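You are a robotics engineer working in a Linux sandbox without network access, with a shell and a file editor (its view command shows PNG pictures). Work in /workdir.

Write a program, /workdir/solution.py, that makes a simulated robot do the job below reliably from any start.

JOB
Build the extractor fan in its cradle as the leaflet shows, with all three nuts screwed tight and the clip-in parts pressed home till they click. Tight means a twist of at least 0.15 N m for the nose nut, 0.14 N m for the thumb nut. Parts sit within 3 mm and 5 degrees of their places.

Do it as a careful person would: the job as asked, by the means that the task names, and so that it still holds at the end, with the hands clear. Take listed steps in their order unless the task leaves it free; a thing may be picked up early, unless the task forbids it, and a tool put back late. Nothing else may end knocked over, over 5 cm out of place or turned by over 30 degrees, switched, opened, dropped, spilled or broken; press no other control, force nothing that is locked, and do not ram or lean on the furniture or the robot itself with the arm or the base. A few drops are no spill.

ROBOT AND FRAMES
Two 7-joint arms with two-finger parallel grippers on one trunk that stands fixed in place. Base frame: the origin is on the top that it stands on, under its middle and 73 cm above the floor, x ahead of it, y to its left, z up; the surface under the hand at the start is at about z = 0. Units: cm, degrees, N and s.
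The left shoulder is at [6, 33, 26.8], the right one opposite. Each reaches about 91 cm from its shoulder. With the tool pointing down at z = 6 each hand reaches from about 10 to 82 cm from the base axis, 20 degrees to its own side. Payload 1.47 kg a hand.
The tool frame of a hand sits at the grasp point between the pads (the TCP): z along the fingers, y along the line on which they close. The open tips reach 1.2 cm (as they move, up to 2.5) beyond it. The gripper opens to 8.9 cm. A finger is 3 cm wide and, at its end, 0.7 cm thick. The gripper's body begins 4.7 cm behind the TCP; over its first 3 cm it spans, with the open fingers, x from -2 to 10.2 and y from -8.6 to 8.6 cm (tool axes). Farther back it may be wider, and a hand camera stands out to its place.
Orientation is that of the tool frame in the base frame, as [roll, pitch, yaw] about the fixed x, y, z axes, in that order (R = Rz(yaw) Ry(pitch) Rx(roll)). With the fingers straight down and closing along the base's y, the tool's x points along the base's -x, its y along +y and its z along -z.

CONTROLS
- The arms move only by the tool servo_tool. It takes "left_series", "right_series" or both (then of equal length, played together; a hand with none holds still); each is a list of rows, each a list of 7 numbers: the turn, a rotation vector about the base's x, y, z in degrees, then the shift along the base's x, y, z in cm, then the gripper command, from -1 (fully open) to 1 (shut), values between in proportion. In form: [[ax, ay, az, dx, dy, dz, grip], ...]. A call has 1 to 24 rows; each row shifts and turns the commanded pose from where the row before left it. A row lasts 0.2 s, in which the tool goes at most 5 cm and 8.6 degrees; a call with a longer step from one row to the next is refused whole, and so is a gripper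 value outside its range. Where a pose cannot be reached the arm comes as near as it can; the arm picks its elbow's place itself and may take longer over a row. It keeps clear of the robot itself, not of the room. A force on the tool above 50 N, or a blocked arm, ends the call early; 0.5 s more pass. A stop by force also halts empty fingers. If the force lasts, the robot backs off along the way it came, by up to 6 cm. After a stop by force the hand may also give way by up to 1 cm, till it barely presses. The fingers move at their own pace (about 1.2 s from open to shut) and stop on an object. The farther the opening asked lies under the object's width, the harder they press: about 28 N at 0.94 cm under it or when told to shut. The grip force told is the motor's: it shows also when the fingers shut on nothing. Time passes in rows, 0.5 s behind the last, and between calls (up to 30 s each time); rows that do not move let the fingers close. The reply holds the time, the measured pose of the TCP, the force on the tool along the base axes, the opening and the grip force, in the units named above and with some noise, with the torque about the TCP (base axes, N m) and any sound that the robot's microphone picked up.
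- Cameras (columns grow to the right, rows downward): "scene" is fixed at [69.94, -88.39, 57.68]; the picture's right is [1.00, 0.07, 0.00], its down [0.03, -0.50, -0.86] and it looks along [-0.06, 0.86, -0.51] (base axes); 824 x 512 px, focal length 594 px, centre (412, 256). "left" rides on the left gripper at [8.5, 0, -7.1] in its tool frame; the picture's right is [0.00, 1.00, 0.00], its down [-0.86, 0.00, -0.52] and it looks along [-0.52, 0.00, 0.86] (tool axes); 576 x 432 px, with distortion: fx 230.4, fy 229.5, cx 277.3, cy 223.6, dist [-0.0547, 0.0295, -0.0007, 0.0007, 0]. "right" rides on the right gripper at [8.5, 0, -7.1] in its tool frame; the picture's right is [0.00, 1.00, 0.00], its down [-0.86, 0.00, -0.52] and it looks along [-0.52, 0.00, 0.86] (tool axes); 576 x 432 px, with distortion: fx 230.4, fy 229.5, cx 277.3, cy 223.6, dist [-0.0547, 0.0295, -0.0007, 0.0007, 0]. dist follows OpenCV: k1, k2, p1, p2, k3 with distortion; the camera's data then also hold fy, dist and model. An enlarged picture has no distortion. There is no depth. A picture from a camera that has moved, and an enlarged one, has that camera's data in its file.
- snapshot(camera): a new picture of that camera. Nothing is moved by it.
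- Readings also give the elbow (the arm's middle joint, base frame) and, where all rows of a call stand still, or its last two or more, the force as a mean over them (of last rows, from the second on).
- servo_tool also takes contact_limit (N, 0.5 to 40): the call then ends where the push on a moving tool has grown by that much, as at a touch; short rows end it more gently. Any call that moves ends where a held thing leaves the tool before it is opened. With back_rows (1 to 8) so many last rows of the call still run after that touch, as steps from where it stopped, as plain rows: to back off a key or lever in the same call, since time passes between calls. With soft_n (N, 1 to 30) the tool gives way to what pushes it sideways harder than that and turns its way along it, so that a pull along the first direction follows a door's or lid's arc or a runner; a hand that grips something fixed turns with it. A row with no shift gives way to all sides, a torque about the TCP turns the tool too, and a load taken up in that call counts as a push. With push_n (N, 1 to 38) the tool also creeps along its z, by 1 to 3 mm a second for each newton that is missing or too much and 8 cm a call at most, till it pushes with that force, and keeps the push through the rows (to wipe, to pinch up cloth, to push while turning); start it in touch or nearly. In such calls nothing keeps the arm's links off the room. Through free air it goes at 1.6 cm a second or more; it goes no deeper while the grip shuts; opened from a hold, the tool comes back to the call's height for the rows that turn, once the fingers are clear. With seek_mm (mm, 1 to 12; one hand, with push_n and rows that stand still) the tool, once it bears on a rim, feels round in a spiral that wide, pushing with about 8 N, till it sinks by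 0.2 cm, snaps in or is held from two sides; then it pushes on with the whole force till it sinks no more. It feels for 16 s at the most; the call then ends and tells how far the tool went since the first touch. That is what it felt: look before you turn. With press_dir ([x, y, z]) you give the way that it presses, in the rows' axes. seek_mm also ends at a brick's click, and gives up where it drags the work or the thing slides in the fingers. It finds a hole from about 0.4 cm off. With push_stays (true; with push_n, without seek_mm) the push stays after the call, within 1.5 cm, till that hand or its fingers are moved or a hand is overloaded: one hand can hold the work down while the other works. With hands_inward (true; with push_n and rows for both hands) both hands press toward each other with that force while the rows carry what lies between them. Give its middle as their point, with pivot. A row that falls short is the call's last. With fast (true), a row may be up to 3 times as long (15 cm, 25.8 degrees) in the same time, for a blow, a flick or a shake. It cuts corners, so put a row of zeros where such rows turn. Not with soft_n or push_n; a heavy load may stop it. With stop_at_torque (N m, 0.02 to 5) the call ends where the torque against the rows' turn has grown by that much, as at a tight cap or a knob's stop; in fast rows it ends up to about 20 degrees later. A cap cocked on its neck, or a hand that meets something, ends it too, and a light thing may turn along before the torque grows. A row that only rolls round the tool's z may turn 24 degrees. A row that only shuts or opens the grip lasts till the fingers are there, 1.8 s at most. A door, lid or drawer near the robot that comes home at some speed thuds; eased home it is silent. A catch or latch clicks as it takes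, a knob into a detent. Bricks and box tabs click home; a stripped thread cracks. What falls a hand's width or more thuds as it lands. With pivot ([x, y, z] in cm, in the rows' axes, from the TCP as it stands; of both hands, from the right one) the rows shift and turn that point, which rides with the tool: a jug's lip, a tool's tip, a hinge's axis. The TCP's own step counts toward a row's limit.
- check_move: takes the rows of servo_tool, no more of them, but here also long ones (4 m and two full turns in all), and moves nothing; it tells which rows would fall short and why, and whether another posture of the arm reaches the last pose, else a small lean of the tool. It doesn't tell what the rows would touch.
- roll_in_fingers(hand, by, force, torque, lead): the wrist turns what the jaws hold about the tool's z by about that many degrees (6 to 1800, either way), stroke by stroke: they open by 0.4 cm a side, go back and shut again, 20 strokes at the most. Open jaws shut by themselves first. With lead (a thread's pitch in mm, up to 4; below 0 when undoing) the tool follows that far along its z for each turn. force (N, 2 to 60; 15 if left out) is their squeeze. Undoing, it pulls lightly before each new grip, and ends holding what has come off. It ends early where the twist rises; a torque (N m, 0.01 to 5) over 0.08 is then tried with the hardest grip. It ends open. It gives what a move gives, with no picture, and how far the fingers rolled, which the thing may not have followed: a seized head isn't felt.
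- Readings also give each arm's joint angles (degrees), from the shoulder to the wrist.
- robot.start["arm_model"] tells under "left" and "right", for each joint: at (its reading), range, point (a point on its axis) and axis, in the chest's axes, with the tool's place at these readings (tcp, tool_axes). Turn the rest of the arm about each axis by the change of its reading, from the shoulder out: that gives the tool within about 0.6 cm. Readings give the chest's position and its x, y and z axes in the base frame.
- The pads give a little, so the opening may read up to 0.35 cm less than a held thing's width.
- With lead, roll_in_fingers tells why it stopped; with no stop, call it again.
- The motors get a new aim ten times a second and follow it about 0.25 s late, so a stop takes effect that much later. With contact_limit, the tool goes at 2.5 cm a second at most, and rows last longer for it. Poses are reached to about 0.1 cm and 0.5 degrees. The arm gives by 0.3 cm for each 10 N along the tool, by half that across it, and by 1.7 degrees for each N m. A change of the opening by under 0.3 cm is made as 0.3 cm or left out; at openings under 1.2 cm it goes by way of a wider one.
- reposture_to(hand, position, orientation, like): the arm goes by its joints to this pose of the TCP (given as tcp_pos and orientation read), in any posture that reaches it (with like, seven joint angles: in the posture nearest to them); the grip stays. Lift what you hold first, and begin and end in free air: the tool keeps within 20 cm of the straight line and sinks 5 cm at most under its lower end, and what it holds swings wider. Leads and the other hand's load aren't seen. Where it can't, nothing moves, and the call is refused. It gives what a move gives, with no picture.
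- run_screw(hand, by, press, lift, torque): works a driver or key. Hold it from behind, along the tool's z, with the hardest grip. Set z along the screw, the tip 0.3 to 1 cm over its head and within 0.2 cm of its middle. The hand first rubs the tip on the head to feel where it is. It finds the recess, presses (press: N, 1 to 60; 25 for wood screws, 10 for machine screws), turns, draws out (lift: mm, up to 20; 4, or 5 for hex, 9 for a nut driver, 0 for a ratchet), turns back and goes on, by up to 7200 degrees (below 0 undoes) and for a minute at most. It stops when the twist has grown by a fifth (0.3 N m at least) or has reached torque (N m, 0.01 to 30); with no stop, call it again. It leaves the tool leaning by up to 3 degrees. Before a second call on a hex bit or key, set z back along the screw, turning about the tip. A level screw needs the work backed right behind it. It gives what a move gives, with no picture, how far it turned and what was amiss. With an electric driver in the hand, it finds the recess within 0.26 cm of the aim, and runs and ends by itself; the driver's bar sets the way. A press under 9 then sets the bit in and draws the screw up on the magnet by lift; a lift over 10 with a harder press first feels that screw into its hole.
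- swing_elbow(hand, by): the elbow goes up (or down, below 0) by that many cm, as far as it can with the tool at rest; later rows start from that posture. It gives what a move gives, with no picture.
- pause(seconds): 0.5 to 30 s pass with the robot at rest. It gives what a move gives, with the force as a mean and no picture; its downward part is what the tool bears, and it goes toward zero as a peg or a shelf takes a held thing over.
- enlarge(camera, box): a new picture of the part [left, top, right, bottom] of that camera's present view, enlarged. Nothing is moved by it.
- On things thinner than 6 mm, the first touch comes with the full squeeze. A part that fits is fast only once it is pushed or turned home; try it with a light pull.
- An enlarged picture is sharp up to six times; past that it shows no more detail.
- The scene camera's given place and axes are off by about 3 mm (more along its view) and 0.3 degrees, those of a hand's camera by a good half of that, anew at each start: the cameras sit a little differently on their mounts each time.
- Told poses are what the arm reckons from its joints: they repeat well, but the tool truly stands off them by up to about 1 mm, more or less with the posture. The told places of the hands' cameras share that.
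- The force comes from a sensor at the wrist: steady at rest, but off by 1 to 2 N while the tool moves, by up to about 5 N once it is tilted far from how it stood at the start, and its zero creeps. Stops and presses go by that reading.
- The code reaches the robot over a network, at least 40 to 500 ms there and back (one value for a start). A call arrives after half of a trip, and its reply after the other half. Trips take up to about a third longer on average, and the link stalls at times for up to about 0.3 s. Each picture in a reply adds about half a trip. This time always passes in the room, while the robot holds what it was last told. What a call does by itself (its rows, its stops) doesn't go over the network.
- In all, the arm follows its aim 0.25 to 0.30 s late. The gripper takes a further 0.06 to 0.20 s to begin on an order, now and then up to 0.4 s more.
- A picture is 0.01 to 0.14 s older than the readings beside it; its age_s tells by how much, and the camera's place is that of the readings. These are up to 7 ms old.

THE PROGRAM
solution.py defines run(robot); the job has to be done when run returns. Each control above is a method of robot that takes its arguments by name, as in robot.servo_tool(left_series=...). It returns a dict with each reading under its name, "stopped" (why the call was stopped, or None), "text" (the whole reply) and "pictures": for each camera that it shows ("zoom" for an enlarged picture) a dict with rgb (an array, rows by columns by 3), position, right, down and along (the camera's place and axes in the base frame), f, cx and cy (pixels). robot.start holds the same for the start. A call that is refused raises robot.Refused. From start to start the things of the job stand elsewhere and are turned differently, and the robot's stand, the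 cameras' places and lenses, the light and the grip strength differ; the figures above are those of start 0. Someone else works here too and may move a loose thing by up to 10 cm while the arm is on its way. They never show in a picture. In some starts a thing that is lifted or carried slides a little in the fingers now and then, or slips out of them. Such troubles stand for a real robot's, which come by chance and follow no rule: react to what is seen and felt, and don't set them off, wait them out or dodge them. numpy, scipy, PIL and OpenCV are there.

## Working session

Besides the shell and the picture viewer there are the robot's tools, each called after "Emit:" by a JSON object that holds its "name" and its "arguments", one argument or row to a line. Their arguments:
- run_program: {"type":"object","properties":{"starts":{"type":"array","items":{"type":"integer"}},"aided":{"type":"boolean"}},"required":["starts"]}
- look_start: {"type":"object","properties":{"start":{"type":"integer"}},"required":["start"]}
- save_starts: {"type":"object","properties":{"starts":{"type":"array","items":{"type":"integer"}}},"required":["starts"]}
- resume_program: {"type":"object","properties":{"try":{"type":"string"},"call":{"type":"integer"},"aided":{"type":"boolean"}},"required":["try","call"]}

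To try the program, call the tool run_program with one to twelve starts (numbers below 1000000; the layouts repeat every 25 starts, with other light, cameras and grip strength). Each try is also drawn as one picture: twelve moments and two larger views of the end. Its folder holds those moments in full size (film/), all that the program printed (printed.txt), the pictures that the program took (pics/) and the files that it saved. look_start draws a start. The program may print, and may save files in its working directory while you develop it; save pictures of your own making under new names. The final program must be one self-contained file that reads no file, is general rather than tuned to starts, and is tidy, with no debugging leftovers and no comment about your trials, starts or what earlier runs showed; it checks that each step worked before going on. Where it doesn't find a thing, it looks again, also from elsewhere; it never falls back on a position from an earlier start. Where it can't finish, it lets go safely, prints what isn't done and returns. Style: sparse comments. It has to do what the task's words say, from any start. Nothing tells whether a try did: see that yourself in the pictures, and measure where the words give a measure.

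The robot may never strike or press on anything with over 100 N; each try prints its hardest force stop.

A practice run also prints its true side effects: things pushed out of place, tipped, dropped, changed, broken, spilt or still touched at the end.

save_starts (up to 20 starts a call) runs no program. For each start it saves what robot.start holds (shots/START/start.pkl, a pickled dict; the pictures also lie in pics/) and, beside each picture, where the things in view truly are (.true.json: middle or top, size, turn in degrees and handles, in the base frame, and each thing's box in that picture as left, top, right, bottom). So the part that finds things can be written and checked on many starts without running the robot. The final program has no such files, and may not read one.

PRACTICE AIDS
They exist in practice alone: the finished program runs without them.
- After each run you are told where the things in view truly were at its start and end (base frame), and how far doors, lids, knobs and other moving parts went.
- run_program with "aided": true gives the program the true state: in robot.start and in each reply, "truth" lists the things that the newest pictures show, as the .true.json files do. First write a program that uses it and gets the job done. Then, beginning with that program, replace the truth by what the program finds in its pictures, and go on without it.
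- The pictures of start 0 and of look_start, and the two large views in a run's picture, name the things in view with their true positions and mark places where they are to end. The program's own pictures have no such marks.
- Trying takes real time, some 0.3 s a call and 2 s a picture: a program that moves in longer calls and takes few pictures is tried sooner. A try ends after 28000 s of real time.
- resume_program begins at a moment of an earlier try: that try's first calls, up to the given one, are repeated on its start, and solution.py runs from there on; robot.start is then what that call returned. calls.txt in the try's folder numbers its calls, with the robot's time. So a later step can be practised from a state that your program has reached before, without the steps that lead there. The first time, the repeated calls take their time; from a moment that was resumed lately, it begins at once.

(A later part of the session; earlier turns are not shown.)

```bash
cd /workdir && cat src/d_bench.py
```

```text
# ---------------------------------------------------------------- what lies where

class Thing:
    def __init__(self, kind):
        self.kind, self.pose, self.last_seen = kind, None, None
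        self.loose, self.top_known, self.views = kind in KIT, False, []
        self.least_score = 0.62 if kind in LARGE else 0.47
        self.score, self.vain_finds = 0, []

    @property
    def body(self):
        return self.kind.body.at(self.pose)

    @property
    def middle(self):
        return self.pose(self.kind.middle)

    @property
    def flat(self):
        up = np.abs(self.pose.R[2])
        return up.max() > 0.997 or self.kind.round and up[2] < 0.07

    @property
    def enough(self):
        """The score from which a find needs no further look."""
        return 0.62 if self.last_seen is None and self.kind not in LARGE else 0.72

    def forget(self):
        self.last_seen = self.middle if self.pose else self.last_seen
        self.pose, self.top_known, self.views, self.score = None, False, [], 0


def nearest(views, point):
    return sorted((view for view in views if view.shows(point)), key=lambda view: length(view.cam.p - point))[:3]


class Bench:
    CELL = 0.25
    MAP = np.stack(np.meshgrid(np.arange(16, 80, CELL), np.arange(-64, 50, CELL), 0.0, indexing='ij'), -1)[:, :, 0]

    def __init__(self):
        self.housing, self.mat = Thing(HOUSING), Thing(MAT)
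        self.things = [Thing(kind) for kind in KIT]
        self.clutter = Blocks()

    def bodies(self, *without):
        known = [t.body for t in [self.housing] + self.things if t.pose and t not in without]
        return sum(known, CRADLE.at(self.housing.pose) if self.housing.pose else Blocks())

    def base(self, seat):
        return next((t for t in self.things if t.kind is seat.base), self.housing)

    def seats(self, kind):
        return [self.base(seat).pose * seat.pose for seat in SEATS if seat.kind is kind and not self.base(seat).loose]

    def around(self, thing, pose):
        others = self.bodies(thing)
        return others[others.distance(pose(thing.kind.middle)) < thing.kind.radius + 12]

    def obstacles(self, *without):
        table = Blocks.spanning((-50, 150, -150, 150, -50, self.mat.pose.p[2] - MAT_HEIGHT))
        return self.bodies(*without) + self.clutter + self.mat.body + table

    def known_edges(self, view, *without):
        """Points on the edges that this view shows of everything known."""
        shapes = [(t.kind.shape, t.pose) for t in [self.housing, self.mat] + self.things if t.pose and t not in without]
        points = np.concatenate([pose(shape.seen_from(pose.local(view.cam.p))[0])
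                                 for shape, pose in shapes + [(CRADLE_SHAPE, self.housing.pose)]])
        return points[view.shows(points, self.bodies(*without).grown(-0.15))]

    def off_mat(self, points):
        """How far points lie beyond the mat's edges, along its x and y; below 0 within."""
        return np.abs(self.mat.pose.local(points))[..., :2] - MAT.body.half[0, :2]

    def ground(self, points, margin=0.0):
        return self.mat.pose.p[2] - MAT_HEIGHT * (self.off_mat(points).max(-1) > margin)

    def lowered(self, kind, pose):
        points = kind.shape.underside(pose)
        return pose.shifted((self.ground(points) - points[:, 2]).max() * Z)

    def levelled(self, kind, pose, lean=20):
        """The nearest pose that lies flat on the mat or the table, if this one nearly does."""
        up, middle = pose.R[2], pose(kind.middle)
        face = np.round(up / np.abs(up).max() * 0.51) if kind.spin or abs(up[2]) > 0.7 else unit(up * [1, 1, 0])
        flat = centred(kind, middle, turn(unit(np.cross(pose.R @ face, Z)), angle(up, face)) @ pose.R)
        drop = self.ground(middle, 0.3) - kind.shape.underside(flat)[:, 2].min()
        return flat.shifted(drop * Z) if abs(drop) < 0.6 and angle(up, face) < lean else None

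    def refit(self, thing, pose, views, reaches=(0.5, 0.3, 0.2, 0.12, 0.08)):
        """Fits a loose thing, as lying flat where the pictures allow that."""
        kind, others, lying = thing.kind, self.around(thing, pose), belief([1, 1, 0.03], [0.1, 0.1, 20])
        if kind in LONG and abs(pose.R[2, 1]) < 0.5:
            pose, _ = best(fit(kind.shape, pose.shifted(k * pose.R[:, 1]), views, (0.5, 0.3, 0.15), lying, others)
                           for k in (0, -0.9, 0.9, -1.8, 1.8))
        free, match = fit(kind.shape, pose, views, reaches, belief([1, 1, 0.3], [10, 10, 20]), others)
        flat, flat_match = best(fit(kind.shape, flat, views, reaches, lying, others)
                                for flat in (self.levelled(kind, pose), self.levelled(kind, free)) if flat)
        if flat:
            propped = (np.abs(self.off_mat(flat(kind.middle)).max()) < kind.radius
                       or kind.body.at(flat).clearance(others) < 0.1)
            if flat_match > (0.92 if propped else 0.75) * match:
                return flat, flat_match
        return free, match

    def tone_map(self, tone, views, height, known):
        points = self.MAP + np.asarray(height)[..., None] * Z
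        total, count = np.zeros((2,) + points.shape[:2], np.float32)
        for view in views:
            seen = view.unexplained(points, known)
            if seen.any():
                part = np.ix_(seen.any(1), seen.any(0))
                total[part] += view.tone(tone, points[part]) * seen[part]
                count += seen
        return (total + 0.003) / (count + 0.01)

    def outlines(self, tones, body, yaws, margin=3):
        """How well the body's outline from above, at the best of these turns, fits a patch at each place of the map."""
        n = int(length(body.corners[:, :2]).max() / self.CELL) + margin + 2
        grid = np.stack(np.meshgrid(*[np.arange(-n, n + 1) * self.CELL] * 2, -20.0, indexing='ij'), -1)[:, :, 0]
        scores = []
        for yaw in yaws:
            inside = body.around(yaw).hide(1e5 * Z, grid).astype(np.float32)
            ring = cv2.dilate(inside, np.ones((2 * margin + 1,) * 2)) - inside
            scores.append(cv2.filter2D(tones, -1, inside / inside.sum() - ring / ring.sum()))
        return np.max(scores, 0), yaws[np.argmax(scores, 0)]

    def candidates(self, kind, tone, rest, views, known, floor, most, where=True):
        """Places and turns at which the kind, lying so on the floor, fits a patch of the tone."""
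        body = kind.body.at(centred(kind, 0 * Z, rest))
        rise = -body.corners[:, 2].min()
        level = floor + rise + (body[:1].corners[:, 2].max() if kind.radius > 6.2 else 0.3 * min(rise, 1.5))
        tones = self.tone_map(tone, views, level, known)
        period = (kind.spin or 1) if abs(rest[2, 2]) > 0.5 else 180 if kind in MARKED + LONG else 360
        yaws = np.arange(0, period, np.clip(40 / kind.radius, 5, 22.5))
        score, yaw = self.outlines(tones, body, yaws)
        score *= where
        for _ in range(most):
            i = np.unravel_index(score.argmax(), score.shape)
            if score[i] < 0.15:
                return
            yield self.MAP[i] + (floor + rise + 0 * score)[i] * Z, yaw[i], yaws
            score[length(self.MAP - self.MAP[i]) < min(kind.radius, 2.5)] = 0

    def find_clutter(self, views):
        """The leaflet, a board that leans back from the front of its foot, and the cloth beside it."""
        table, known = self.mat.pose.p[2] - MAT_HEIGHT, self.bodies()
        near = self.mat.pose.local(self.MAP)[..., 0] < -MAT.body.half[0, 0] - 0.5
        foot = Blocks.spanning((-6, 0, -21, 21, 0, 1))
        score, yaw = self.outlines(self.tone_map('grey', views, table, known) * near, foot, np.arange(-16, 17.0), 4)
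        i = np.unravel_index(score.argmax(), score.shape)
        board = Blocks.spanning((-1, 0, -21.3, 21.3, 0, 30.3), (-10, 0, -21.3, 21.3, 0, 20))
        self.clutter = board.at(Pose(self.MAP[i] + table * Z, turn(Z, yaw[i])) * Pose([-0.3, 0, 0.4], turn(Y, -30)))
        cloth = ((self.tone_map('yellow', views, table + 1, known) > 0.45) & near).astype(np.uint8)
        for operation, size in ((cv2.MORPH_CLOSE, 3), (cv2.MORPH_OPEN, 13)):
            cloth = cv2.morphologyEx(cloth, operation, np.ones((size, size)))
        x, y, _ = self.MAP[cloth > 0].T
        for row in np.unique(x // 2):
            band = y[x // 2 == row]
            self.clutter += Blocks.spanning((2 * row, 2 * row + 2, band.min(), band.max(), table, table + 4.5))

    def find_housing(self, views):
        results = []
        for middle, yaw, _ in self.candidates(HOUSING, 'white', UPRIGHT, views, Blocks(), PLATE_HEIGHT - 5.8, 4):
            for back in (0, 180):
                pose = slide(HOUSING.shape, centred(HOUSING, middle, turn(Z, yaw + back)), views, 2.5)
                results.append(fit(HOUSING.shape, pose, views, (0.8, 0.6, 0.4, 0.3), belief([2, 2, 0.05], [0.3, 0.3, 5])))
        return best(results)

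    def guesses(self, kind, rest, middle, yaw, yaws):
        """Poses to start a fit from: flat, and leaning where the mat's edge is near or the fan lies under it."""
        if kind.radius > 8 or kind is SLAT:
            yaws = [yaw, yaw + 90][:1 + (kind is FRAME)]
        poses = [centred(kind, middle, turn(Z, a) @ rest) for a in yaws]
        beyond = self.off_mat(middle)
        if middle[2] > PLATE_HEIGHT:
            poses += [centred(kind, middle, turn(Z, a) @ turn(axis, lean) @ rest)
                      for a, axis, lean in product(yaws, (X, Y), (25, -25))]
        elif -1 < beyond.max() < kind.radius:
            side = beyond.argmax()
            out = self.mat.pose.R[:, side] * np.sign(self.mat.pose.local(middle)[side])
            for pose in list(poses):
                own = [way for way in np.r_[pose.R.T, -pose.R.T] if 0.6 < way @ out < 0.97 and 0 < kind.spin]
                poses += [self.lowered(kind, centred(kind, middle, turn(np.cross(Z, way), lean) @ pose.R))
                          for way in [out] + own for lean in ((12,) if kind.spin % 90 or kind.radius > 6 else (15, 30, 45))]
        return poses

    def propped(self, kind, pose):
        """The pose with one side or another raised, as on a neighbour."""
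        return [self.lowered(kind, centred(kind, pose(kind.middle), turn(unit(np.cross(Z, way)), lean) @ pose.R))
                for way in np.r_[pose.R.T, -pose.R.T] if abs(way[2]) < 0.7 for lean in (12, 24, 36, 50)]

    def likeliest(self, thing, poses, views, reach):
        kind, others = thing.kind, self.around(thing, poses[0])
        poses = [slide(kind.shape, pose, views, reach, others) for pose in poses]
        for reaches, keep in (((0.4, 0.3), 6), ((0.3, 0.2), 2)):
            fits = [fit(kind.shape, pose, views, reaches, belief([1, 1, 0.2], [5, 5, 15]), others) for pose in poses]
            poses = [pose for pose, _ in sorted(fits, key=lambda f: -f[1])[:keep]]
        return best(self.refit(thing, pose, views, (0.3, 0.2, 0.15, 0.1)) for pose in poses)

    def least_match(self, thing, pose, views):
        """The match in the worst of these pictures, which may disagree by a few millimetres."""
        shape, others, prior = thing.kind.shape, self.around(thing, pose), belief([0.1, 0.1, 0.01], 0.1)
        return min((fit(shape, slide(shape, pose, [view], 0.45, others), [view], (0.15, 0.08), prior, others)[1]
                    for view in views), default=0)

    def credible(self, thing, pose, views):
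        """From 0 to 1: whether the thing shows its own colour at this pose, and stands clear of the others."""
        kind, board, points = thing.kind, self.clutter[:2], pose(thing.kind.core)
        others, solid = self.around(thing, pose) + board, self.bodies(thing, *[t for t in self.things if t.kind is IMPELLER])
        tone = kind.tone + ' chrome' * (kind in (MOTOR, *LARGE))
        if kind in LONG and abs(pose.R[2, 1]) > 0.7:
            tone += ' dark'
        tones = np.concatenate([view.tone(tone, points)[view.shows(points, others)] for view in views] + [[0]])
        clear = (board if kind in (HOOD, COVER, *MARKED) else solid + board).distance(points).min() > 0
        clear &= (points[:, 2] > self.ground(points, -0.4) - 0.3).all()
        like_cloth = tone == 'yellow' and self.clutter.distance(points).min(initial=9) < 1.5
        return min(1, 0.25 + 1.3 * tones.mean()) * clear * (1 - 0.25 * like_cloth)

    def sightings(self, thing, views, on_fan):
        """Where the thing may lie: (rest, middle, likeliest yaw, all yaws)."""
        kind, tone = thing.kind, thing.kind.tone
        floors, over, known = [self.ground(self.MAP)], True, self.bodies(thing) + self.clutter[:1]
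        if on_fan:
            over = (np.abs(self.housing.pose.local(self.MAP)[..., :2] + [2.5, 0]) < [12, 9.5]).all(-1)
            tall = any(t.kind in (COVER, FRAME) and not t.loose for t in self.things)
            floors = [PLATE_HEIGHT + rise for rise in (4.3, 0.1)[not tall:]]
            known = sum((t.body for t in self.things if t.pose and t.kind is kind), Blocks())
            tone = 'glitter' if kind is THUMB_NUT else tone
        for floor, rest in product(floors, kind.rests):
            yield from ((rest, *place) for place in self.candidates(kind, tone, rest, views, known, floor, 3, over))

    def trials(self, thing, views, on_fan):
        """Sets of poses to fit from, each with its rest and how far off it may be."""
        kind, middles = thing.kind, [self.housing.pose([-2.5, 0, 2])] * on_fan
        for rest, middle, yaw, yaws in () if on_fan and kind in LARGE else self.sightings(thing, views, on_fan):
            middles.append(middle)
            yield self.guesses(kind, rest, middle, yaw, yaws), rest, min(kind.radius / 2, 2)
        for place in self.seats(kind) * on_fan:
            yield [place.shifted(rise * Z) for rise in (0, 0.5, 1)], UPRIGHT, 0.6
        if kind in LARGE and thing.last_seen is not None and middles and (near := nearest(views, middles[0])):
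            for rest in kind.rests[:{FRAME: 1, COVER: 2}.get(kind)]:
                poses = sweep(kind, rest, near, middles[0] + 2 * Z, self.bodies(thing))
                if rest is ON_SIDE:
                    poses += [p.shifted(p.R[:, 1] / p.R[2, 1] * (self.lowered(kind, p).p - p.p)[2]) for p in poses]
                yield poses, rest, 0.6

    def search(self, thing, views, on_fan=False):
        """The pose in which the pictures show this thing best, with a score from 0 to 1."""
        kind, results, lost = thing.kind, [], on_fan or thing.kind in LARGE and thing.last_seen is not None
        for view in views * lost:
            view.mark_known(self.known_edges(view, thing))
        for poses, rest, reach in self.trials(thing, views, on_fan):
            near = nearest(views, poses[0](kind.middle))
            pose, match = self.likeliest(thing, poses, near, reach)
            if 0.25 < match < 0.6 and kind not in LARGE and thing.last_seen is not None and not on_fan:
                pose, match = best([(pose, match), self.likeliest(thing, self.propped(kind, pose), near, reach)])
            while 0.4 < match < 0.78:
                shaken = [centred(kind, pose(kind.middle), turn(axis, 12) @ pose.R) for axis in np.r_[EYE, -EYE]]
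                other, better = self.likeliest(thing, shaken, near, 0.6)
                if better < match + 0.02:
                    break
                pose, match = other, better
            score = max(match, self.least_match(thing, pose, near)) * self.credible(thing, pose, near)
            if kind in LARGE:
                shown = [view.shows(pose(kind.core), self.around(thing, pose)).mean() for view in near]
                score *= min(1, 1.5 * max(shown, default=0))
            if on_fan and kind not in LARGE:
                afloat = kind.body.at(pose.shifted(-0.6 * Z)).clearance(self.bodies(thing) + self.mat.body) > 0
                score *= 0.5 if afloat or len(near) < 2 else 1
            if lost and near and all(length(pose.p - place.p) > 1.4 for place in self.seats(kind)):
                old = [view.at(view.known, pose(kind.shape.seen_from(pose.local(view.cam.p))[0])).mean() for view in near]
                note('      old', np.round(old, 2), level=2)  # dev
                score *= min(1, 1.35 - np.mean(old))
            if rest is not kind.rests[0] and kind is not SLAT:
                score *= 0.88 if thing.last_seen is None else 0.95
            in_vain = sum(length(pose(kind.middle) - middle) < 0.7 for middle in thing.vain_finds)
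            results.append((pose, score - max(score - thing.least_score, 0) * (1 - 0.65 ** in_vain)))
            note('   ', kind.name, round(match, 2), round(results[-1][1], 2), show(pose), level=2)  # dev
            if results[-1][1] > 0.8:
                break
        return best(results)
```

```bash
cd /workdir && cat src/e_arm.py src/f_job.py
```

```text
# ---------------------------------------------------------------- the arms

class Trouble(Exception):
    """A step didn't go as expected; the job looks again and tries anew."""


class Link:
    """The robot, its latest readings, and a count of the parts that it has heard click in and not pop out."""

    def __init__(self, robot):
        self.robot, self.reply, self.clicks = robot, robot.start, 0

    def call(self, name, **arguments):
        try:
            self.reply = {**self.reply, **getattr(self.robot, name)(**arguments)}
        except self.robot.Refused as reason:
            raise Trouble(f'{name} was refused: {reason}') from None
        heard = [line for line in self.reply['text'].splitlines() if line.startswith('heard')]
        self.clicks += any('snap' in line or 'click' in line for line in heard) - any('pop' in line for line in heard)
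        note_call(name, arguments, self.reply, heard)  # dev
        return self.reply


def tip_reach(gap):
    return np.sqrt(5.5 ** 2 - (gap / 2 - 0.93) ** 2) - 3.03


def fingers(gap):
    g, tip = gap / 2, tip_reach(gap)
    return Blocks.spanning((-1.55, 1.55, g, g + 0.65, tip - 3.9, tip), (-0.8, 0.8, g, g + 1.15, tip - 3.9, tip - 1.3),
                           (-1.55, 1.55, g, g + 1.6, tip - 5.3, tip - 3.9),
                           (-1.5, 1.5, g, g + 3.4, tip - 8, tip - 5.3)).around(0, 180)


PALM = Blocks.spanning((-2.3, 2.3, -5.5, 5.5, -8, -4.5), (-4.2, 4.2, -5.5, 5.5, -18, -7.5), (-8, -4, -4, 4, -16, -8.6),
                       (2, 11.2, -3.2, 3.2, -11, -5.1), (-5.5, 5.5, -5.5, 5.5, -30, -18))
STILL = np.zeros(6)


class Arm:
    def __init__(self, link, side):
        self.link, self.side, self.sign = link, side, 1 if side == 'left' else -1
        start = link.robot.start
        model, chest = start['arm_model'][side], np.array(start['chest position'])
        self.home, self.axes = np.array(model['at']), unit(np.array(model['axis']))
        self.pivots = np.array(model['point']) + chest
        self.zero = Pose(model['tcp'] + chest, Rotation.from_matrix(np.transpose(model['tool_axes'])).as_matrix())
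        self.shoulder = self.pivots[0]
        self.offset, self.skew, self.unloaded = np.zeros(3), Pose(), np.zeros(3)
        self.lens = View(start['pictures'][side])
        self.mount = self.pose.inv() * self.lens.cam
        self.command, self.clutter, self.solved = -1.0, Blocks(), {}
        self.held = self.grasp = None
        self.aim = self.pose.p

    def read(self, key):
        return np.array(self.link.reply[f'{self.side}_{key}'], float)

    @property
    def pose(self):
        R = Rotation.from_euler('xyz', self.read('orientation'), degrees=True).as_matrix()
        return Pose(self.read('tcp_pos') + self.offset, R)

    @property
    def gap(self):
        return float(self.read('finger_gap'))

    @property
    def force(self):
        return self.read('ft_force') - self.unloaded

    def tare(self):
        self.unloaded, self.aim = self.read('ft_force'), self.pose.p

    def relax(self):
        """Takes back what the arm has given way by since the tare."""
        self.shift(self.pose.p - self.aim, 0.6)

    @property
    def holds(self):
        return abs(self.gap + 0.1 - self.grasp.width) < 0.35

    @property
    def carried(self):
        """The pose of the part in the jaws."""
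        return self.pose * self.grasp.hold.inv()

    def forward(self, q):
        """The tool's pose, and each joint's place and axis."""
        R, p, pivots, axes = EYE, 0, [], []
        for pivot, axis, spin in zip(self.pivots, self.axes,
                                     Rotation.from_rotvec(self.axes * np.radians(q - self.home)[:, None]).as_matrix()):
            pivots.append(R @ pivot + p)
            axes.append(R @ axis)
            R = R @ spin
            p = pivots[-1] - R @ pivot
        return Pose(p, R) * self.zero, np.array(pivots), np.array(axes)

    def solve(self, pose):
        """Joint angles with the elbow up, or None where the pose is not within easy reach."""
        key = np.round(np.r_[pose.p, 20 * pose.R.ravel()], 1).tobytes()
        if key not in self.solved:
            found = []
            for swivel in (0, -15, -30):
                if found and found[-1][1] > 2.4 or (q := self.posture(pose, swivel)) is None:
                    break
                found.append((q, self.shoulder_room(q)))
            q, room = best(found)
            self.solved[key] = q if room > 1.7 else None
        return self.solved[key]

    def posture(self, pose, swivel):
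        wrist = pose([0, 0, -24.5]) - self.shoulder
        if length(wrist) > 73 or wrist[0] < 6:
            return None
        bearing = -self.sign * np.degrees(np.arctan2(wrist[1], wrist[0]))
        q = np.array([bearing, 15, swivel, 95, 0, 70, wrap(bearing - 180 + self.sign * Pose(R=pose.R @ DOWN).yaw)])
        free = [0, 1, 3, 4, 5, 6]
        for _ in range(16):
            now, pivots, axes = self.forward(q)
            error = now.step_to(pose) / [30, 30, 30, 1, 1, 1]
            if np.abs(error).max() < 1e-3:
                q[6] = wrap(q[6])
                easy = 34 < q[3] < 167 and abs(q[4]) < 110 and 15 < q[5] < 160 and abs(q[6]) < 150 and abs(q[1]) < 100
                return q if easy else None
            J = np.c_[np.cross(axes, now.p - pivots) / 30, axes].T[:, free]
            step = np.degrees(np.linalg.solve(J.T @ J + 1e-3 * np.eye(6), J.T @ error))
            q[free] += step * min(1, 25 / np.abs(step).max())
        return None

    def mind(self, clutter):
        self.clutter, self.solved = clutter, {}

    def shoulder_room(self, q):
        """How far the upper arm, which bulges inward at the shoulder, stays from the clutter."""
        _, pivots, axes = self.forward(q)
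        along, inward = unit(pivots[2] - pivots[1]), -self.sign * axes[1]
        core = [pivots[1] + a * along + b * inward for a, b in product(range(0, 17, 2), (0, 4.5, 8.5))]
        return self.clutter.distance(np.array(core)).min(initial=99) - 4.5

    def forearm(self, q):
        elbow, wrist = self.forward(q)[1][3:5]
        along = unit(wrist - elbow)
        across = unit(np.cross(along, Z))
        return Blocks((elbow + wrist) / 2, [length(wrist - elbow) / 2 + 5, 6, 6], [along, across, np.cross(along, across)])

    def servo(self, rows, **options):
        """Plays rows of (turn, shift); tells whether they ran to their end."""
        rows = [[float(v) for v in row] + [self.command] for row in rows]
        for i in range(0, len(rows), 24):
            if self.link.call('servo_tool', **{f'{self.side}_series': rows[i:i + 24]}, **options)['stopped']:
                self.aim = self.pose.p
                return False
        self.aim = self.pose.p if 'push_n' in options else self.aim + np.sum(rows, 0)[3:6]
        return True

    def move(self, pose, step=3.0, **options):
        shift, rotation = pose.p - self.pose.p, np.degrees(turn_between(self.pose.R, pose.R))
        n = int(np.ceil(max(length(shift) / step, length(rotation) / 7, 1e-6)))
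        return self.servo([np.r_[rotation, shift] / n] * n, **options)

    def shift(self, by, step=3.0, **options):
        return self.move(self.pose.shifted(by), step, **options)

    def withdraw(self, pose):
        """Backs out of a contact, which the robot may take for a loss of what it held and stop at."""
        any(self.move(pose, 1.5) for _ in range(3))

    def settle(self, pose):
        for _ in range(5):
            error = self.pose.step_to(pose)
            if length(error[:2]) < 0.035 and abs(error[2]) < 0.08 and np.degrees(length(error[3:])) < 0.3:
                return
            self.move(pose, contact_limit=8)

    def swing(self, pose, q, splits=3):
        """Goes straight by the joints. Where that strays far from the tool's straight line, the robot would choose a
        way of its own, blind to the room; such a move is made in legs."""
        way = np.linspace(self.read('joint angles'), q, 9)
        path = np.array([self.forward(k)[0].p for k in way])
        stray, dip = length(path - np.linspace(path[0], path[-1], 9)).max(), path[[0, -1], 2].min() - path[:, 2].min()
        if stray < 15 and dip < 3 or not splits:
            angles = Rotation.from_matrix(pose.R).as_euler('xyz', degrees=True)
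            try:
                return not self.link.call('reposture_to', hand=self.side, position=(pose.p - self.offset).tolist(),
                                          orientation=angles.tolist(), like=q.tolist())['stopped']
            except Trouble:
                note('refused', show(pose), round(stray), round(dip), sys.exc_info()[1])  # dev
                if not splits:
                    raise
        return self.swing(self.forward(way[4])[0], way[4], splits - 1) and self.swing(pose, q, splits - 1)

    def set_gap(self, gap):
        self.command = float(np.clip(1 - gap / 4.44, -1, 1))
        self.servo([STILL])

    def look(self, points, margin=0.5):
        """An enlarged picture that holds these points."""
        self.lens.cam, size = self.pose * self.mount, self.lens.size
        points = np.atleast_2d(points)
        uv = self.lens.project(points)
        pad = margin * self.lens.f[0] / max(self.lens.cam.local(points)[:, 2].min(), 5)
        low, high = np.clip(uv.min(0) - pad, 0, size), np.clip(uv.max(0) + pad, 0, size)
        half = size / 2 * np.clip(((high - low) / size).max(), 1 / 6, 1)
        middle = np.clip((low + high) / 2, half, size - half)
        frame = [int(round(v)) for v in np.r_[middle - half, middle + half]]
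        picture = self.link.call('enlarge', camera=self.side, box=frame)['pictures']['zoom']
        view = View(picture, (fingers(self.gap) + PALM[:1]).at(self.pose))
        view.cam = (view.cam * self.skew).shifted(self.offset)
        return view

    def viewpoints(self, target, eye):
        """Tool poses that put the camera at the eye with the target in free view, the most upright first."""
        sight, poses = unit(target - eye), []
        for yaw, slant in product(range(0, 360, 20), (12, 25)):
            y = unit(np.cross(sight, turn(Z, yaw) @ X))
            z = turn(y, slant) @ sight
            R = np.c_[np.cross(y, z), y, z]
            cost = angle(z, -Z) + slant + 12 * abs(y[0]) + 0.06 * abs(wrap(yaw))
            poses.append((cost, Pose(eye - R @ self.mount.p, R)))
        return [pose for _, pose in sorted(poses, key=lambda c: c[0])]


# ---------------------------------------------------------------- getting about and looking

def square(middle, hx, hy):
    return middle + CORNERS[::2] * [hx, hy, 0]


class Worker:
    def __init__(self, robot):
        self.link, self.bench = Link(robot), Bench()
        self.arms = [Arm(self.link, side) for side in ('left', 'right')]
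        self.care = {}

    def other(self, arm):
        return self.arms[arm is self.arms[0]]

    def arms_for(self, point):
        return sorted(self.arms, key=lambda arm: length(point - arm.shoulder))

    def hand(self, arm):
        """The hand with what it holds, in the tool's frame."""
        blocks = fingers(arm.gap) + PALM
        return blocks + arm.held.kind.body.at(arm.grasp.hold.inv()) if arm.held else blocks

    def reachable(self, arm, pose, height):
        """The pose raised to a height, and drawn toward the shoulder as far as that needs."""
        inward = unit((arm.shoulder - pose.p) * [1, 1, 0])
        raised = (pose.shifted(max(height - pose.p[2], 0) * Z + k * inward) for k in range(0, 14, 2))
        return next((p for p in raised if arm.solve(p) is not None), None)

    def travel(self, arm, goal):
        """From free air to free air, as low as the way allows."""
        if goal is None or arm.solve(goal) is None:
            raise Trouble(f'the {arm.side} arm does not reach that far')
        obstacles, hand, now = self.bench.obstacles(arm.held) + ARM_BASES, self.hand(arm), arm.pose

        def room(poses):
            return min(hand.at(pose).clearance(obstacles, 3.0) for pose in poses)

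        def line(a, b):
            return [a.nudged(a.step_to(b) * k) for k in np.linspace(0, 1, 8)]
        joints, enough = arm.read('joint angles'), min(2.5, room([now, goal])) * 0.7 - 0.05
        change = np.abs(joints - arm.solve(goal))
        if length(goal.p - now.p) < 15 and change.max() < 35 and change[2] < 12 and room(line(now, goal)) >= enough:
            arrived = arm.move(goal, **self.care)
        else:
            for height in (0, 12, 16, 20, 24, 28, 33, 38):
                a = now if now.p[2] >= height else self.reachable(arm, now, height) or now.shifted((height - now.p[2]) * Z)
                b = goal if goal.p[2] > height - 0.5 else self.reachable(arm, goal, height) or goal
                first = joints if a is now or arm.solve(a) is None else arm.solve(a)
                if room(arm.forward(q)[0] for q in np.linspace(first, arm.solve(b), 20)) > 2.5:
                    break
            over = self.reachable(arm, goal, goal.p[2] + 3.5) or goal
            arrived = ((a is now or arm.move(a, **self.care)) and arm.swing(b, arm.solve(b))
                       and (over.p[2] > b.p[2] - 0.1 or arm.move(over, 2.5, **self.care))
                       and (b is goal or arm.move(goal, contact_limit=15)))
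        if not arrived or length(arm.pose.p - goal.p) > 1:
            if 'held thing' not in str(self.link.reply['stopped']):
                # The room is not as believed, so the arms feel their way from here on.
                self.care = {'contact_limit': 15}
                arm.shift(4 * Z, **self.care)
            raise Trouble(f'the {arm.side} arm was stopped on its way')

    def park(self, arm):
        rest = Pose([34, 50 * arm.sign, 34], turn(Z, 130 * arm.sign) @ DOWN)
        if length(arm.pose.p - rest.p) > 3:
            self.travel(arm, rest)

    def go(self, arm, goal):
        self.park(self.other(arm))
        self.travel(arm, goal)

    def view_from(self, eye, points, margin):
        target = np.atleast_2d(points).mean(0)
        obstacles = self.bench.obstacles() + ARM_BASES
        for spin, nearer in product((0, 30, -30, 60, -60), (0, 0.15, 0.3)):
            for arm in self.arms_for(target):
                place = target + turn(Z, spin) @ (eye - target)
                for pose in arm.viewpoints(target, place + nearer * (arm.shoulder - place) * [1, 1, 0]):
                    q = arm.solve(pose)
                    if q is not None and (self.hand(arm).at(pose) + arm.forearm(q)).clearance(obstacles, 3) > 2.5:
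                        self.go(arm, pose)
                        return arm.look(points, margin)
        raise Trouble('no place to look from')

    def find_station(self):
        """Finds the housing, and sets each hand's camera and reckoning by it."""
        bench, first = self.bench, [View(self.link.robot.start['pictures'][arm.side]) for arm in self.arms]
        pose, match = (None, 0) if bench.housing.pose else bench.find_housing(first)
        for arm, yaw in product(self.arms, (90, 180)):
            if match < 0.5:
                above = Pose([45, 12 * arm.sign, 36], turn(Z, yaw * arm.sign) @ DOWN)
                arm.swing(above, arm.solve(above))
                pose, match = bench.find_housing([View(self.link.call('snapshot', camera=arm.side)['pictures'][arm.side])])
        if match < 0.5:
            raise Trouble('the housing is not to be seen')
        bench.housing.pose, bench.mat.pose = pose, pose * MAT_UNDER_HOUSING
        found = []
        for arm in self.arms:
            views, arm.skew = [], Pose()
            for yaw, lean, distance in ((45, 0, 30), (110, 0, 19.5), (160, 15, 30), (270, -10, 30)):
                R = turn(Z, arm.sign * yaw) @ turn(Y, lean) @ DOWN
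                eye = pose([-2.5, 0, 0]) - distance * R @ turn(Y, -20) @ Z
                self.go(arm, self.reachable(arm, Pose(eye - R @ arm.mount.p, R), 0))
                views.append(arm.look(pose(square(-2.5 * X, 10.5, 8))))
            seen, arm.skew = fit_camera(pose, views, Blocks())
            if fit(HOUSING.shape, seen, views, [0.08], belief(0.01, 0.01))[1] < 0.6:
                raise Trouble('the pictures of the housing disagree')
            found.append(seen)
        pose = found[0].nudged(found[0].step_to(found[1]) / 2)
        bench.housing.pose = Pose(pose.p, turn(Z, pose.yaw))
        bench.mat.pose = bench.housing.pose * MAT_UNDER_HOUSING
        for arm, seen in zip(self.arms, found):
            arm.offset = pose.p - seen.p

    def scan(self, middle, turned=0):
        """Two pictures of a patch of the bench, from different sides."""
        ways = [turn(Z, turned) @ [k * 10, k * 4, 0] + 35 * Z for k in (1, -1)]
        return [self.view_from(middle + way, square(middle, 12.5, 17), margin=0) for way in ways]

    def cells(self):
        return [self.bench.mat.pose([x, y, 0]) for x, y in ((-13, -31), (10, -31), (10, 0), (-13, 0), (-13, 31), (10, 31))]
```

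```bash
cd /workdir && cat src/g_plan.py
```

```text
# ---------------------------------------------------------------- grasps and places

class Grasp:
    """hold: the tool's pose in the part's frame. slack: how far each jaw stands off the part before and after."""

    def __init__(self, hold, width, slack=0.5):
        self.hold, self.width, self.slack = hold, width, slack

    @property
    def opening(self):
        return self.width + 2 * self.slack


def grasp_at(tip, y, z, width):
    return Grasp(Pose(tip - z * tip_reach(width), np.c_[np.cross(y, z), y, z]), width)


def closings(kind, up):
    """The handles, each with a nearly level direction for the jaws and its width that way."""
    for handle, axes in kind.handles:
        ways = [sign * EYE[i] for i in axes for sign in (1, -1)]
        if kind.round:
            level = unit(np.cross(up + 1e-6 * X, Z))
            ways = [way for way in ways if way[2]] + [turn(Z, a) @ level for a in range(0, 360, 20)]
        yield from ((handle, way, 2 * handle.half[0] @ way ** 2) for way in ways if abs(way @ up) < 0.5)


def fitting_grasps(kind):
    narrowest = min(width for _, _, width in closings(kind, Z))
    return [grasp_at(handle.mid[0] * [1, 1, 0] + kind.tips * Z, y, -Z, width)
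            for handle, y, width in closings(kind, Z) if width < narrowest + 1 and (kind is FRAME or not handle.mid[0, 1])]


@lru_cache(None)
def moving_grasps(kind, up, new_up):
    """Grasps that take a part lying with one side up and can put it down with another side up, the best first."""
    ups, found = unit(np.array([up, new_up])), []
    floors = (kind.body.corners @ ups.T).min(0) + 0.17
    for handle, y, width in closings(kind, ups[0]):
        a = X if abs(y[2]) > 0.5 else Z
        b = np.cross(y, a)
        ha, hb = handle.half[0] @ a ** 2, 0.4 if kind.round and a is Z else handle.half[0] @ b ** 2
        u, v = np.mgrid[-0.9:0.91:0.2, -0.9:0.91:0.2].reshape(2, -1, 1)
        face = handle.mid[0] + u * ha * a + v * hb * b
        for tilt in range(-55, 56, 5):
            z = turn(y, tilt) @ unit((ups[0] @ y) * y - ups[0])
            x = np.cross(y, z)
            if (ups @ x).min() < -0.6 or (ups @ z).max() > -0.55 or abs(ups[1] @ y) > 0.3:
                continue
            edge = np.abs(ups @ x) * 1.55 + np.abs(ups @ y) * (width / 2 + 1.2)
            for shift, back in product((0, -0.5, 0.5, -1, 1, -1.5, 1.5, -1.9, 1.9), (0, 0.3, 0.7)):
                start = handle.mid[0] + shift * x
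                depth = min(((ups @ start - edge - floors) / -(ups @ z)).min(), ((face - start) @ z).max(), 1.2) - back
                pad = (np.abs((face - start) @ x) < 1.5) & ((face - start) @ z < depth)
                area = pad.mean() * 4 * ha * hb
                grasp = grasp_at(start + depth * z, y, z, width)
                if area > min(0.5, 2 * ha * hb) and (kind.radius < 4 or PALM.at(grasp.hold).clearance(kind.body) > 0.05):
                    lean = sum(angle(z, -way) for way in ups) + 15 * max(0, -(ups @ x).min())
                    off_middle = 12 * abs(shift) + 10 * abs(handle.mid[0, 1]) * (kind is SLAT)
                    found.append((lean + 40 / min(area, 4) + off_middle + 10 * back + 3 * width, grasp))
    return [grasp for _, grasp in sorted(found, key=lambda f: f[0])]


def skew_grasps(kind, up):
    """Grasps across a small part's corners. The jaws turn it square as they shut."""
    corners = kind.body.corners - kind.middle
    for depth, tilt, shift, yaw in product((1, 0.25), (0, 15, -15), (0, 0.6, -0.6), range(0, 360, 15)):
        y = turn(up, yaw) @ unit(np.cross(up, X + Y + Z))
        z, width = turn(y, tilt) @ -up, np.ptp(corners @ y)
        tip = kind.middle + (depth * ((corners @ up).min() + abs(tilt) / 36) + 0.3) * up + shift * np.cross(y, z)
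        if width < 6.5 and kind not in LONG + SQUAT:
            yield grasp_at(tip, y, z, width)


def rest_side(kind, up):
    """The side that is up when the part has settled from this lean."""
    if kind.round and abs(up[2]) < 0.7:
        return unit(up * [1, 1, 0])
    return np.where(np.abs(up) == np.abs(up).max(), np.sign(up), 0)


def key(v):
    return tuple(np.round(v, 2) + 0.0)


def some(options):
    """The first few, and then a sample of the rest."""
    return chain(islice(options, 4), islice(options, 0, 64, 8))


class Planner:
    def __init__(self, bench, arms):
        self.bench, self.arms = bench, arms
        self.margin, self.failed = 0.2, []
        self.taken = FINISHED_FAN.at(bench.housing.pose)

    def scene(self, *without):
        return self.bench.obstacles(*without) + self.bench.bodies(*without).grown(self.margin)

    def hover(self, arm, tool):
        """A pose behind this one, from which the part can be looked at and approached."""
        poses = (tool.shifted(-back * tool.R[:, 2]) for back in (7, 5, 3.5))
        return next((pose for pose in poses if arm.solve(pose) is not None), None)

    def workable(self, arm, kind, pose, grasp, scene, slacks=(0.6, 0.3)):
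        """The grasp with as much slack as there is room for, or None where the arm cannot hold the part so."""
        tool = pose * grasp.hold
        if length(tool([0, 0, -24.5]) - arm.shoulder) > 73 or PALM.at(tool).clearance(scene) < 0.5:
            return None
        for slack in slacks:
            jaws = fingers(grasp.width + 2 * slack)
            if (jaws + fingers(grasp.width)).at(tool).clearance(scene) > 0.05 and \
                    (jaws + PALM).at(grasp.hold).clearance(kind.body) > 0.05:
                q = arm.solve(tool)
                if q is not None and self.hover(arm, tool) and arm.forearm(q).clearance(scene) > 1:
                    return Grasp(grasp.hold, grasp.width, slack)
                return None
        return None

    def seatings(self, arm, thing, seat, grasp):
        """The turns about its axis at which this arm can put the part on its seat, the handiest first."""
        scene, place, found = self.bench.obstacles(thing), self.bench.base(seat).pose * seat.pose, []
        for yaw in range(0, 360, 30 if seat.kind.round else seat.kind.spin):
            turned = Pose(R=turn(Z, yaw))
            if self.workable(arm, seat.kind, place * turned, grasp, scene, [0.25]):
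                found.append((abs(arm.solve(place * turned * grasp.hold)[6]), turned))
        return [turned for _, turned in sorted(found, key=lambda f: f[0])]

    def picks(self, kind, pose, grasps, scene):
        arms = sorted(self.arms, key=lambda arm: length(pose.p - arm.shoulder))
        for slack, grasp, arm in product((0.6, 0.3), grasps, arms):
            if (roomy := self.workable(arm, kind, pose, grasp, scene, [slack])) and \
                    all(length((pose * grasp.hold).step_to(tool)) > 0.45 for tool in self.failed):
                yield arm, roomy

    def onward(self, thing, pose, seat, scene):
        """Picks that bring the part nearer its seat, each with the side that is up after it; None for the seat itself."""
        kind, up = thing.kind, pose.R[2]
        if up[2] > 0.997:
            for arm, grasp in self.picks(kind, pose, fitting_grasps(kind), scene):
                if self.seatings(arm, thing, seat, grasp):
                    yield arm, grasp, None
        else:
            # A long part on its side is too long to be taken by its ends, so it is stood on one of them first.
            sides = [Y, -Y, X, -X] if up[2] < -0.5 else [Y, -Y] if kind in LONG and abs(up[0]) > 0.7 else [Z]
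            # A finger is too wide to turn a squat part all the way, so that is put down leaning and settles by itself.
            for lean, side in product((0, 15, 24) if kind in SQUAT else (0,), sides):
                side = turn(unit(np.cross(side, up)), min(lean, angle(side, up))) @ side
                grasps = moving_grasps(kind, key(up), key(side))[:150]
                yield from ((arm, grasp, side) for arm, grasp in self.picks(kind, pose, grasps, scene))

    def spots(self, thing):
        """Bare places on the mat, the roomy and near ones first."""
        bench, size = self.bench, 2.5 if thing.kind in (MOTOR, *LONG) else thing.kind.radius
        grid = bench.mat.pose(np.mgrid[-14:14.1:1.0, -40:40.1:1.0, 0:1].reshape(3, -1).T)
        others = bench.bodies(thing) + self.taken
        room = np.minimum(others.distance(grid).min(1), others.distance(grid + 5.8 * Z).min(1)) - size
        room[length(grid - next((t.middle for t in bench.things if t.kind is FRAME and t.pose), 0)) < 9] = -9
        cost = 0.12 * length(grid - thing.middle) + 0.15 * np.abs(grid[:, 0] - 48) - np.minimum(room, 7)
        cost[(room < 0.5 - 0.3 * size) | (bench.off_mat(grid).max(1) > -min(size + 1.5, 8.5))] = np.inf
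        for _ in range(25):
            i = cost.argmin()
            if cost[i] == np.inf:
                return
            yield grid[i]
            cost[length(grid - grid[i]) < 5] = np.inf

    def places(self, arm, thing, grasp, side):
        """Poses on the mat, with that side up, at which this arm can put the part down."""
        kind, scene = thing.kind, self.scene(thing) + self.taken
        bodies = self.bench.bodies(thing) + self.taken
        level = turn(unit(np.cross(side + 1e-6 * X, Z)), angle(side, Z))
        now = Pose(R=thing.pose.R @ level.T).yaw
        for spot in self.spots(thing):
            for yaw in sorted(range(-180, 180, 30), key=abs):
                pose = self.bench.lowered(kind, centred(kind, spot, turn(Z, now + yaw) @ level))
                body = kind.body.at(pose)
                if self.bench.off_mat(body.corners).max() < -0.3 and body.clearance(bodies) > 1 and \
                        self.workable(arm, kind, pose, grasp, scene, [0.6]):
                    yield pose

    def relocations(self, thing, scene):
        kind, up = thing.kind, thing.pose.R[2]
        flat = rest_side(kind, up)
        for grasps, side in ((moving_grasps(kind, key(up), key(flat)), flat), (list(skew_grasps(kind, up)), up)):
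            yield from ((arm, grasp, side) for arm, grasp in self.picks(kind, thing.pose, grasps, scene))

    def hemmed_in(self, thing):
        """Whether the finished fan would keep the hands from this part."""
        return thing.body.clearance(self.taken, 12) < 12 and not any(self.relocations(thing, self.scene(thing) + self.taken))

    def aside(self, thing, away_from):
        for arm, grasp, side in islice(self.relocations(thing, self.scene(thing)), 4):
            for place in self.places(arm, thing, grasp, side):
                if thing.kind.body.at(place).clearance(away_from, 9) > 7:
                    return thing, arm, grasp, place
        return None

    def advance(self, thing, pose, seat, scene):
        """(arm, grasp, place) for a move from this pose to the seat, or to a place from which the part gets on."""
        for arm, grasp, side in some(self.onward(thing, pose, seat, scene)):
            if side is None:
                return arm, grasp, None
            for place in islice(self.places(arm, thing, grasp, side), 40):
                if any(self.onward(thing, self.bench.levelled(thing.kind, place, 35) or place, seat, scene)):
                    return arm, grasp, place
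        return None

    def next_move(self, thing, seat):
        """(part, arm, grasp, place); a place of None is the seat. The part may be a neighbour that is in the way."""
        for self.margin in (0.25, 0.05):
            scene = self.scene(thing)
            if move := self.advance(thing, thing.pose, seat, scene):
                return thing, *move
            for arm, grasp, side in some(self.relocations(thing, scene)):
                for place in islice(self.places(arm, thing, grasp, side), 60):
                    if self.advance(thing, place, seat, scene):
                        return thing, arm, grasp, place
            gaps = {t: t.body.clearance(thing.body, 6) for t in self.bench.things if t.loose and t.pose and t is not thing}
            near = sorted((t for t in gaps if gaps[t] < 6), key=gaps.get)
            for group in [[t] for t in near[:3]] + [near]:
                if any(self.relocations(thing, self.scene(thing, *group))):
                    for other in group:
                        if move := self.aside(other, thing.body):
                            return move
        return None

    def pushers(self, thing, way, far):
        """Arms, and poses from which their shut fingers can push the part that far along the way."""
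        scene, body, jaws = self.scene(thing), thing.body, fingers(0)
        floor = max(body.corners[:, 2].min(), self.bench.ground(thing.middle, 6))
        level = np.c_[np.cross(Z, way), way, -Z]
        leans = [EYE] + [turn(turn(Z, yaw) @ way, lean) for lean in (7, 15, 25, 35) for yaw in range(0, 360, 90)]
        for lean, across, spin in product(leans, (0, 0.5, -0.5, 1, -1), range(0, 360, 90)):
            tool = Pose(R=lean @ level @ turn(Z, spin))
            tips = thing.middle + across * level[:, 0] - (thing.kind.radius + 2.5) * way
            tool.p = np.r_[(tips - tool([0, 0, tip_reach(0)]))[:2], floor + 0.25 - jaws.at(tool).corners[:, 2].min()]
            while (room := jaws.at(tool).clearance(body)) > 0.6 and (thing.middle - tool.p) @ way > 0:
                tool = tool.shifted((room - 0.5) * way)
            path = [tool.shifted(k * way) for k in np.linspace(0, far + 0.5, 5)] + [tool.shifted(-4 * tool.R[:, 2])]
            if jaws.at(tool.shifted(1.3 * way)).clearance(body) < -0.4 and \
                    all(jaws.at(p).clearance(scene) > 0.05 and PALM.at(p).clearance(scene + body) > 0.5 for p in path):
                yield from ((arm, tool) for arm in self.arms if all(arm.solve(p) is not None for p in path)
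                            and arm.forearm(arm.solve(tool)).clearance(scene) > 1)

    def shove(self, thing):
        """(arm, tool, shift) that pushes a part out to where the jaws get round it."""
        bench, kind, up = self.bench, thing.kind, thing.pose.R[2]
        scene, bodies = self.scene(thing), bench.bodies(thing) + bench.clutter + bench.mat.body
        along = unit(thing.pose.R[:, 1 if abs(up[1]) < 0.7 else 0] * [1, 1, 0]) if kind in LONG else bench.mat.pose.R[:, 0]
        grasps = moving_grasps(kind, key(up), key(rest_side(kind, up))) + list(skew_grasps(kind, up))
        room, beyond = min(thing.body.clearance(bodies), 0) - 0.3, bench.off_mat(thing.middle)
        for far, yaw in product((4, 7, 10, 13, 17), (90, 270, 0, 180, 20, 340, 160, 200, 45, 135, 225, 315)):
            way = turn(Z, yaw) @ along
            if (bench.off_mat(thing.middle + far * way) < np.maximum(beyond + 0.5, 0)).all() and \
                    all(thing.body.at(Pose(k * way)).clearance(bodies) > room for k in range(1, far + 1)) and \
                    any(self.picks(kind, thing.pose.shifted((far - 1) * way), grasps[::len(grasps) // 150 + 1], scene)):
                for arm, tool in self.pushers(thing, way, far):
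                    return arm, tool, (far + 0.5) * way
        return None
```

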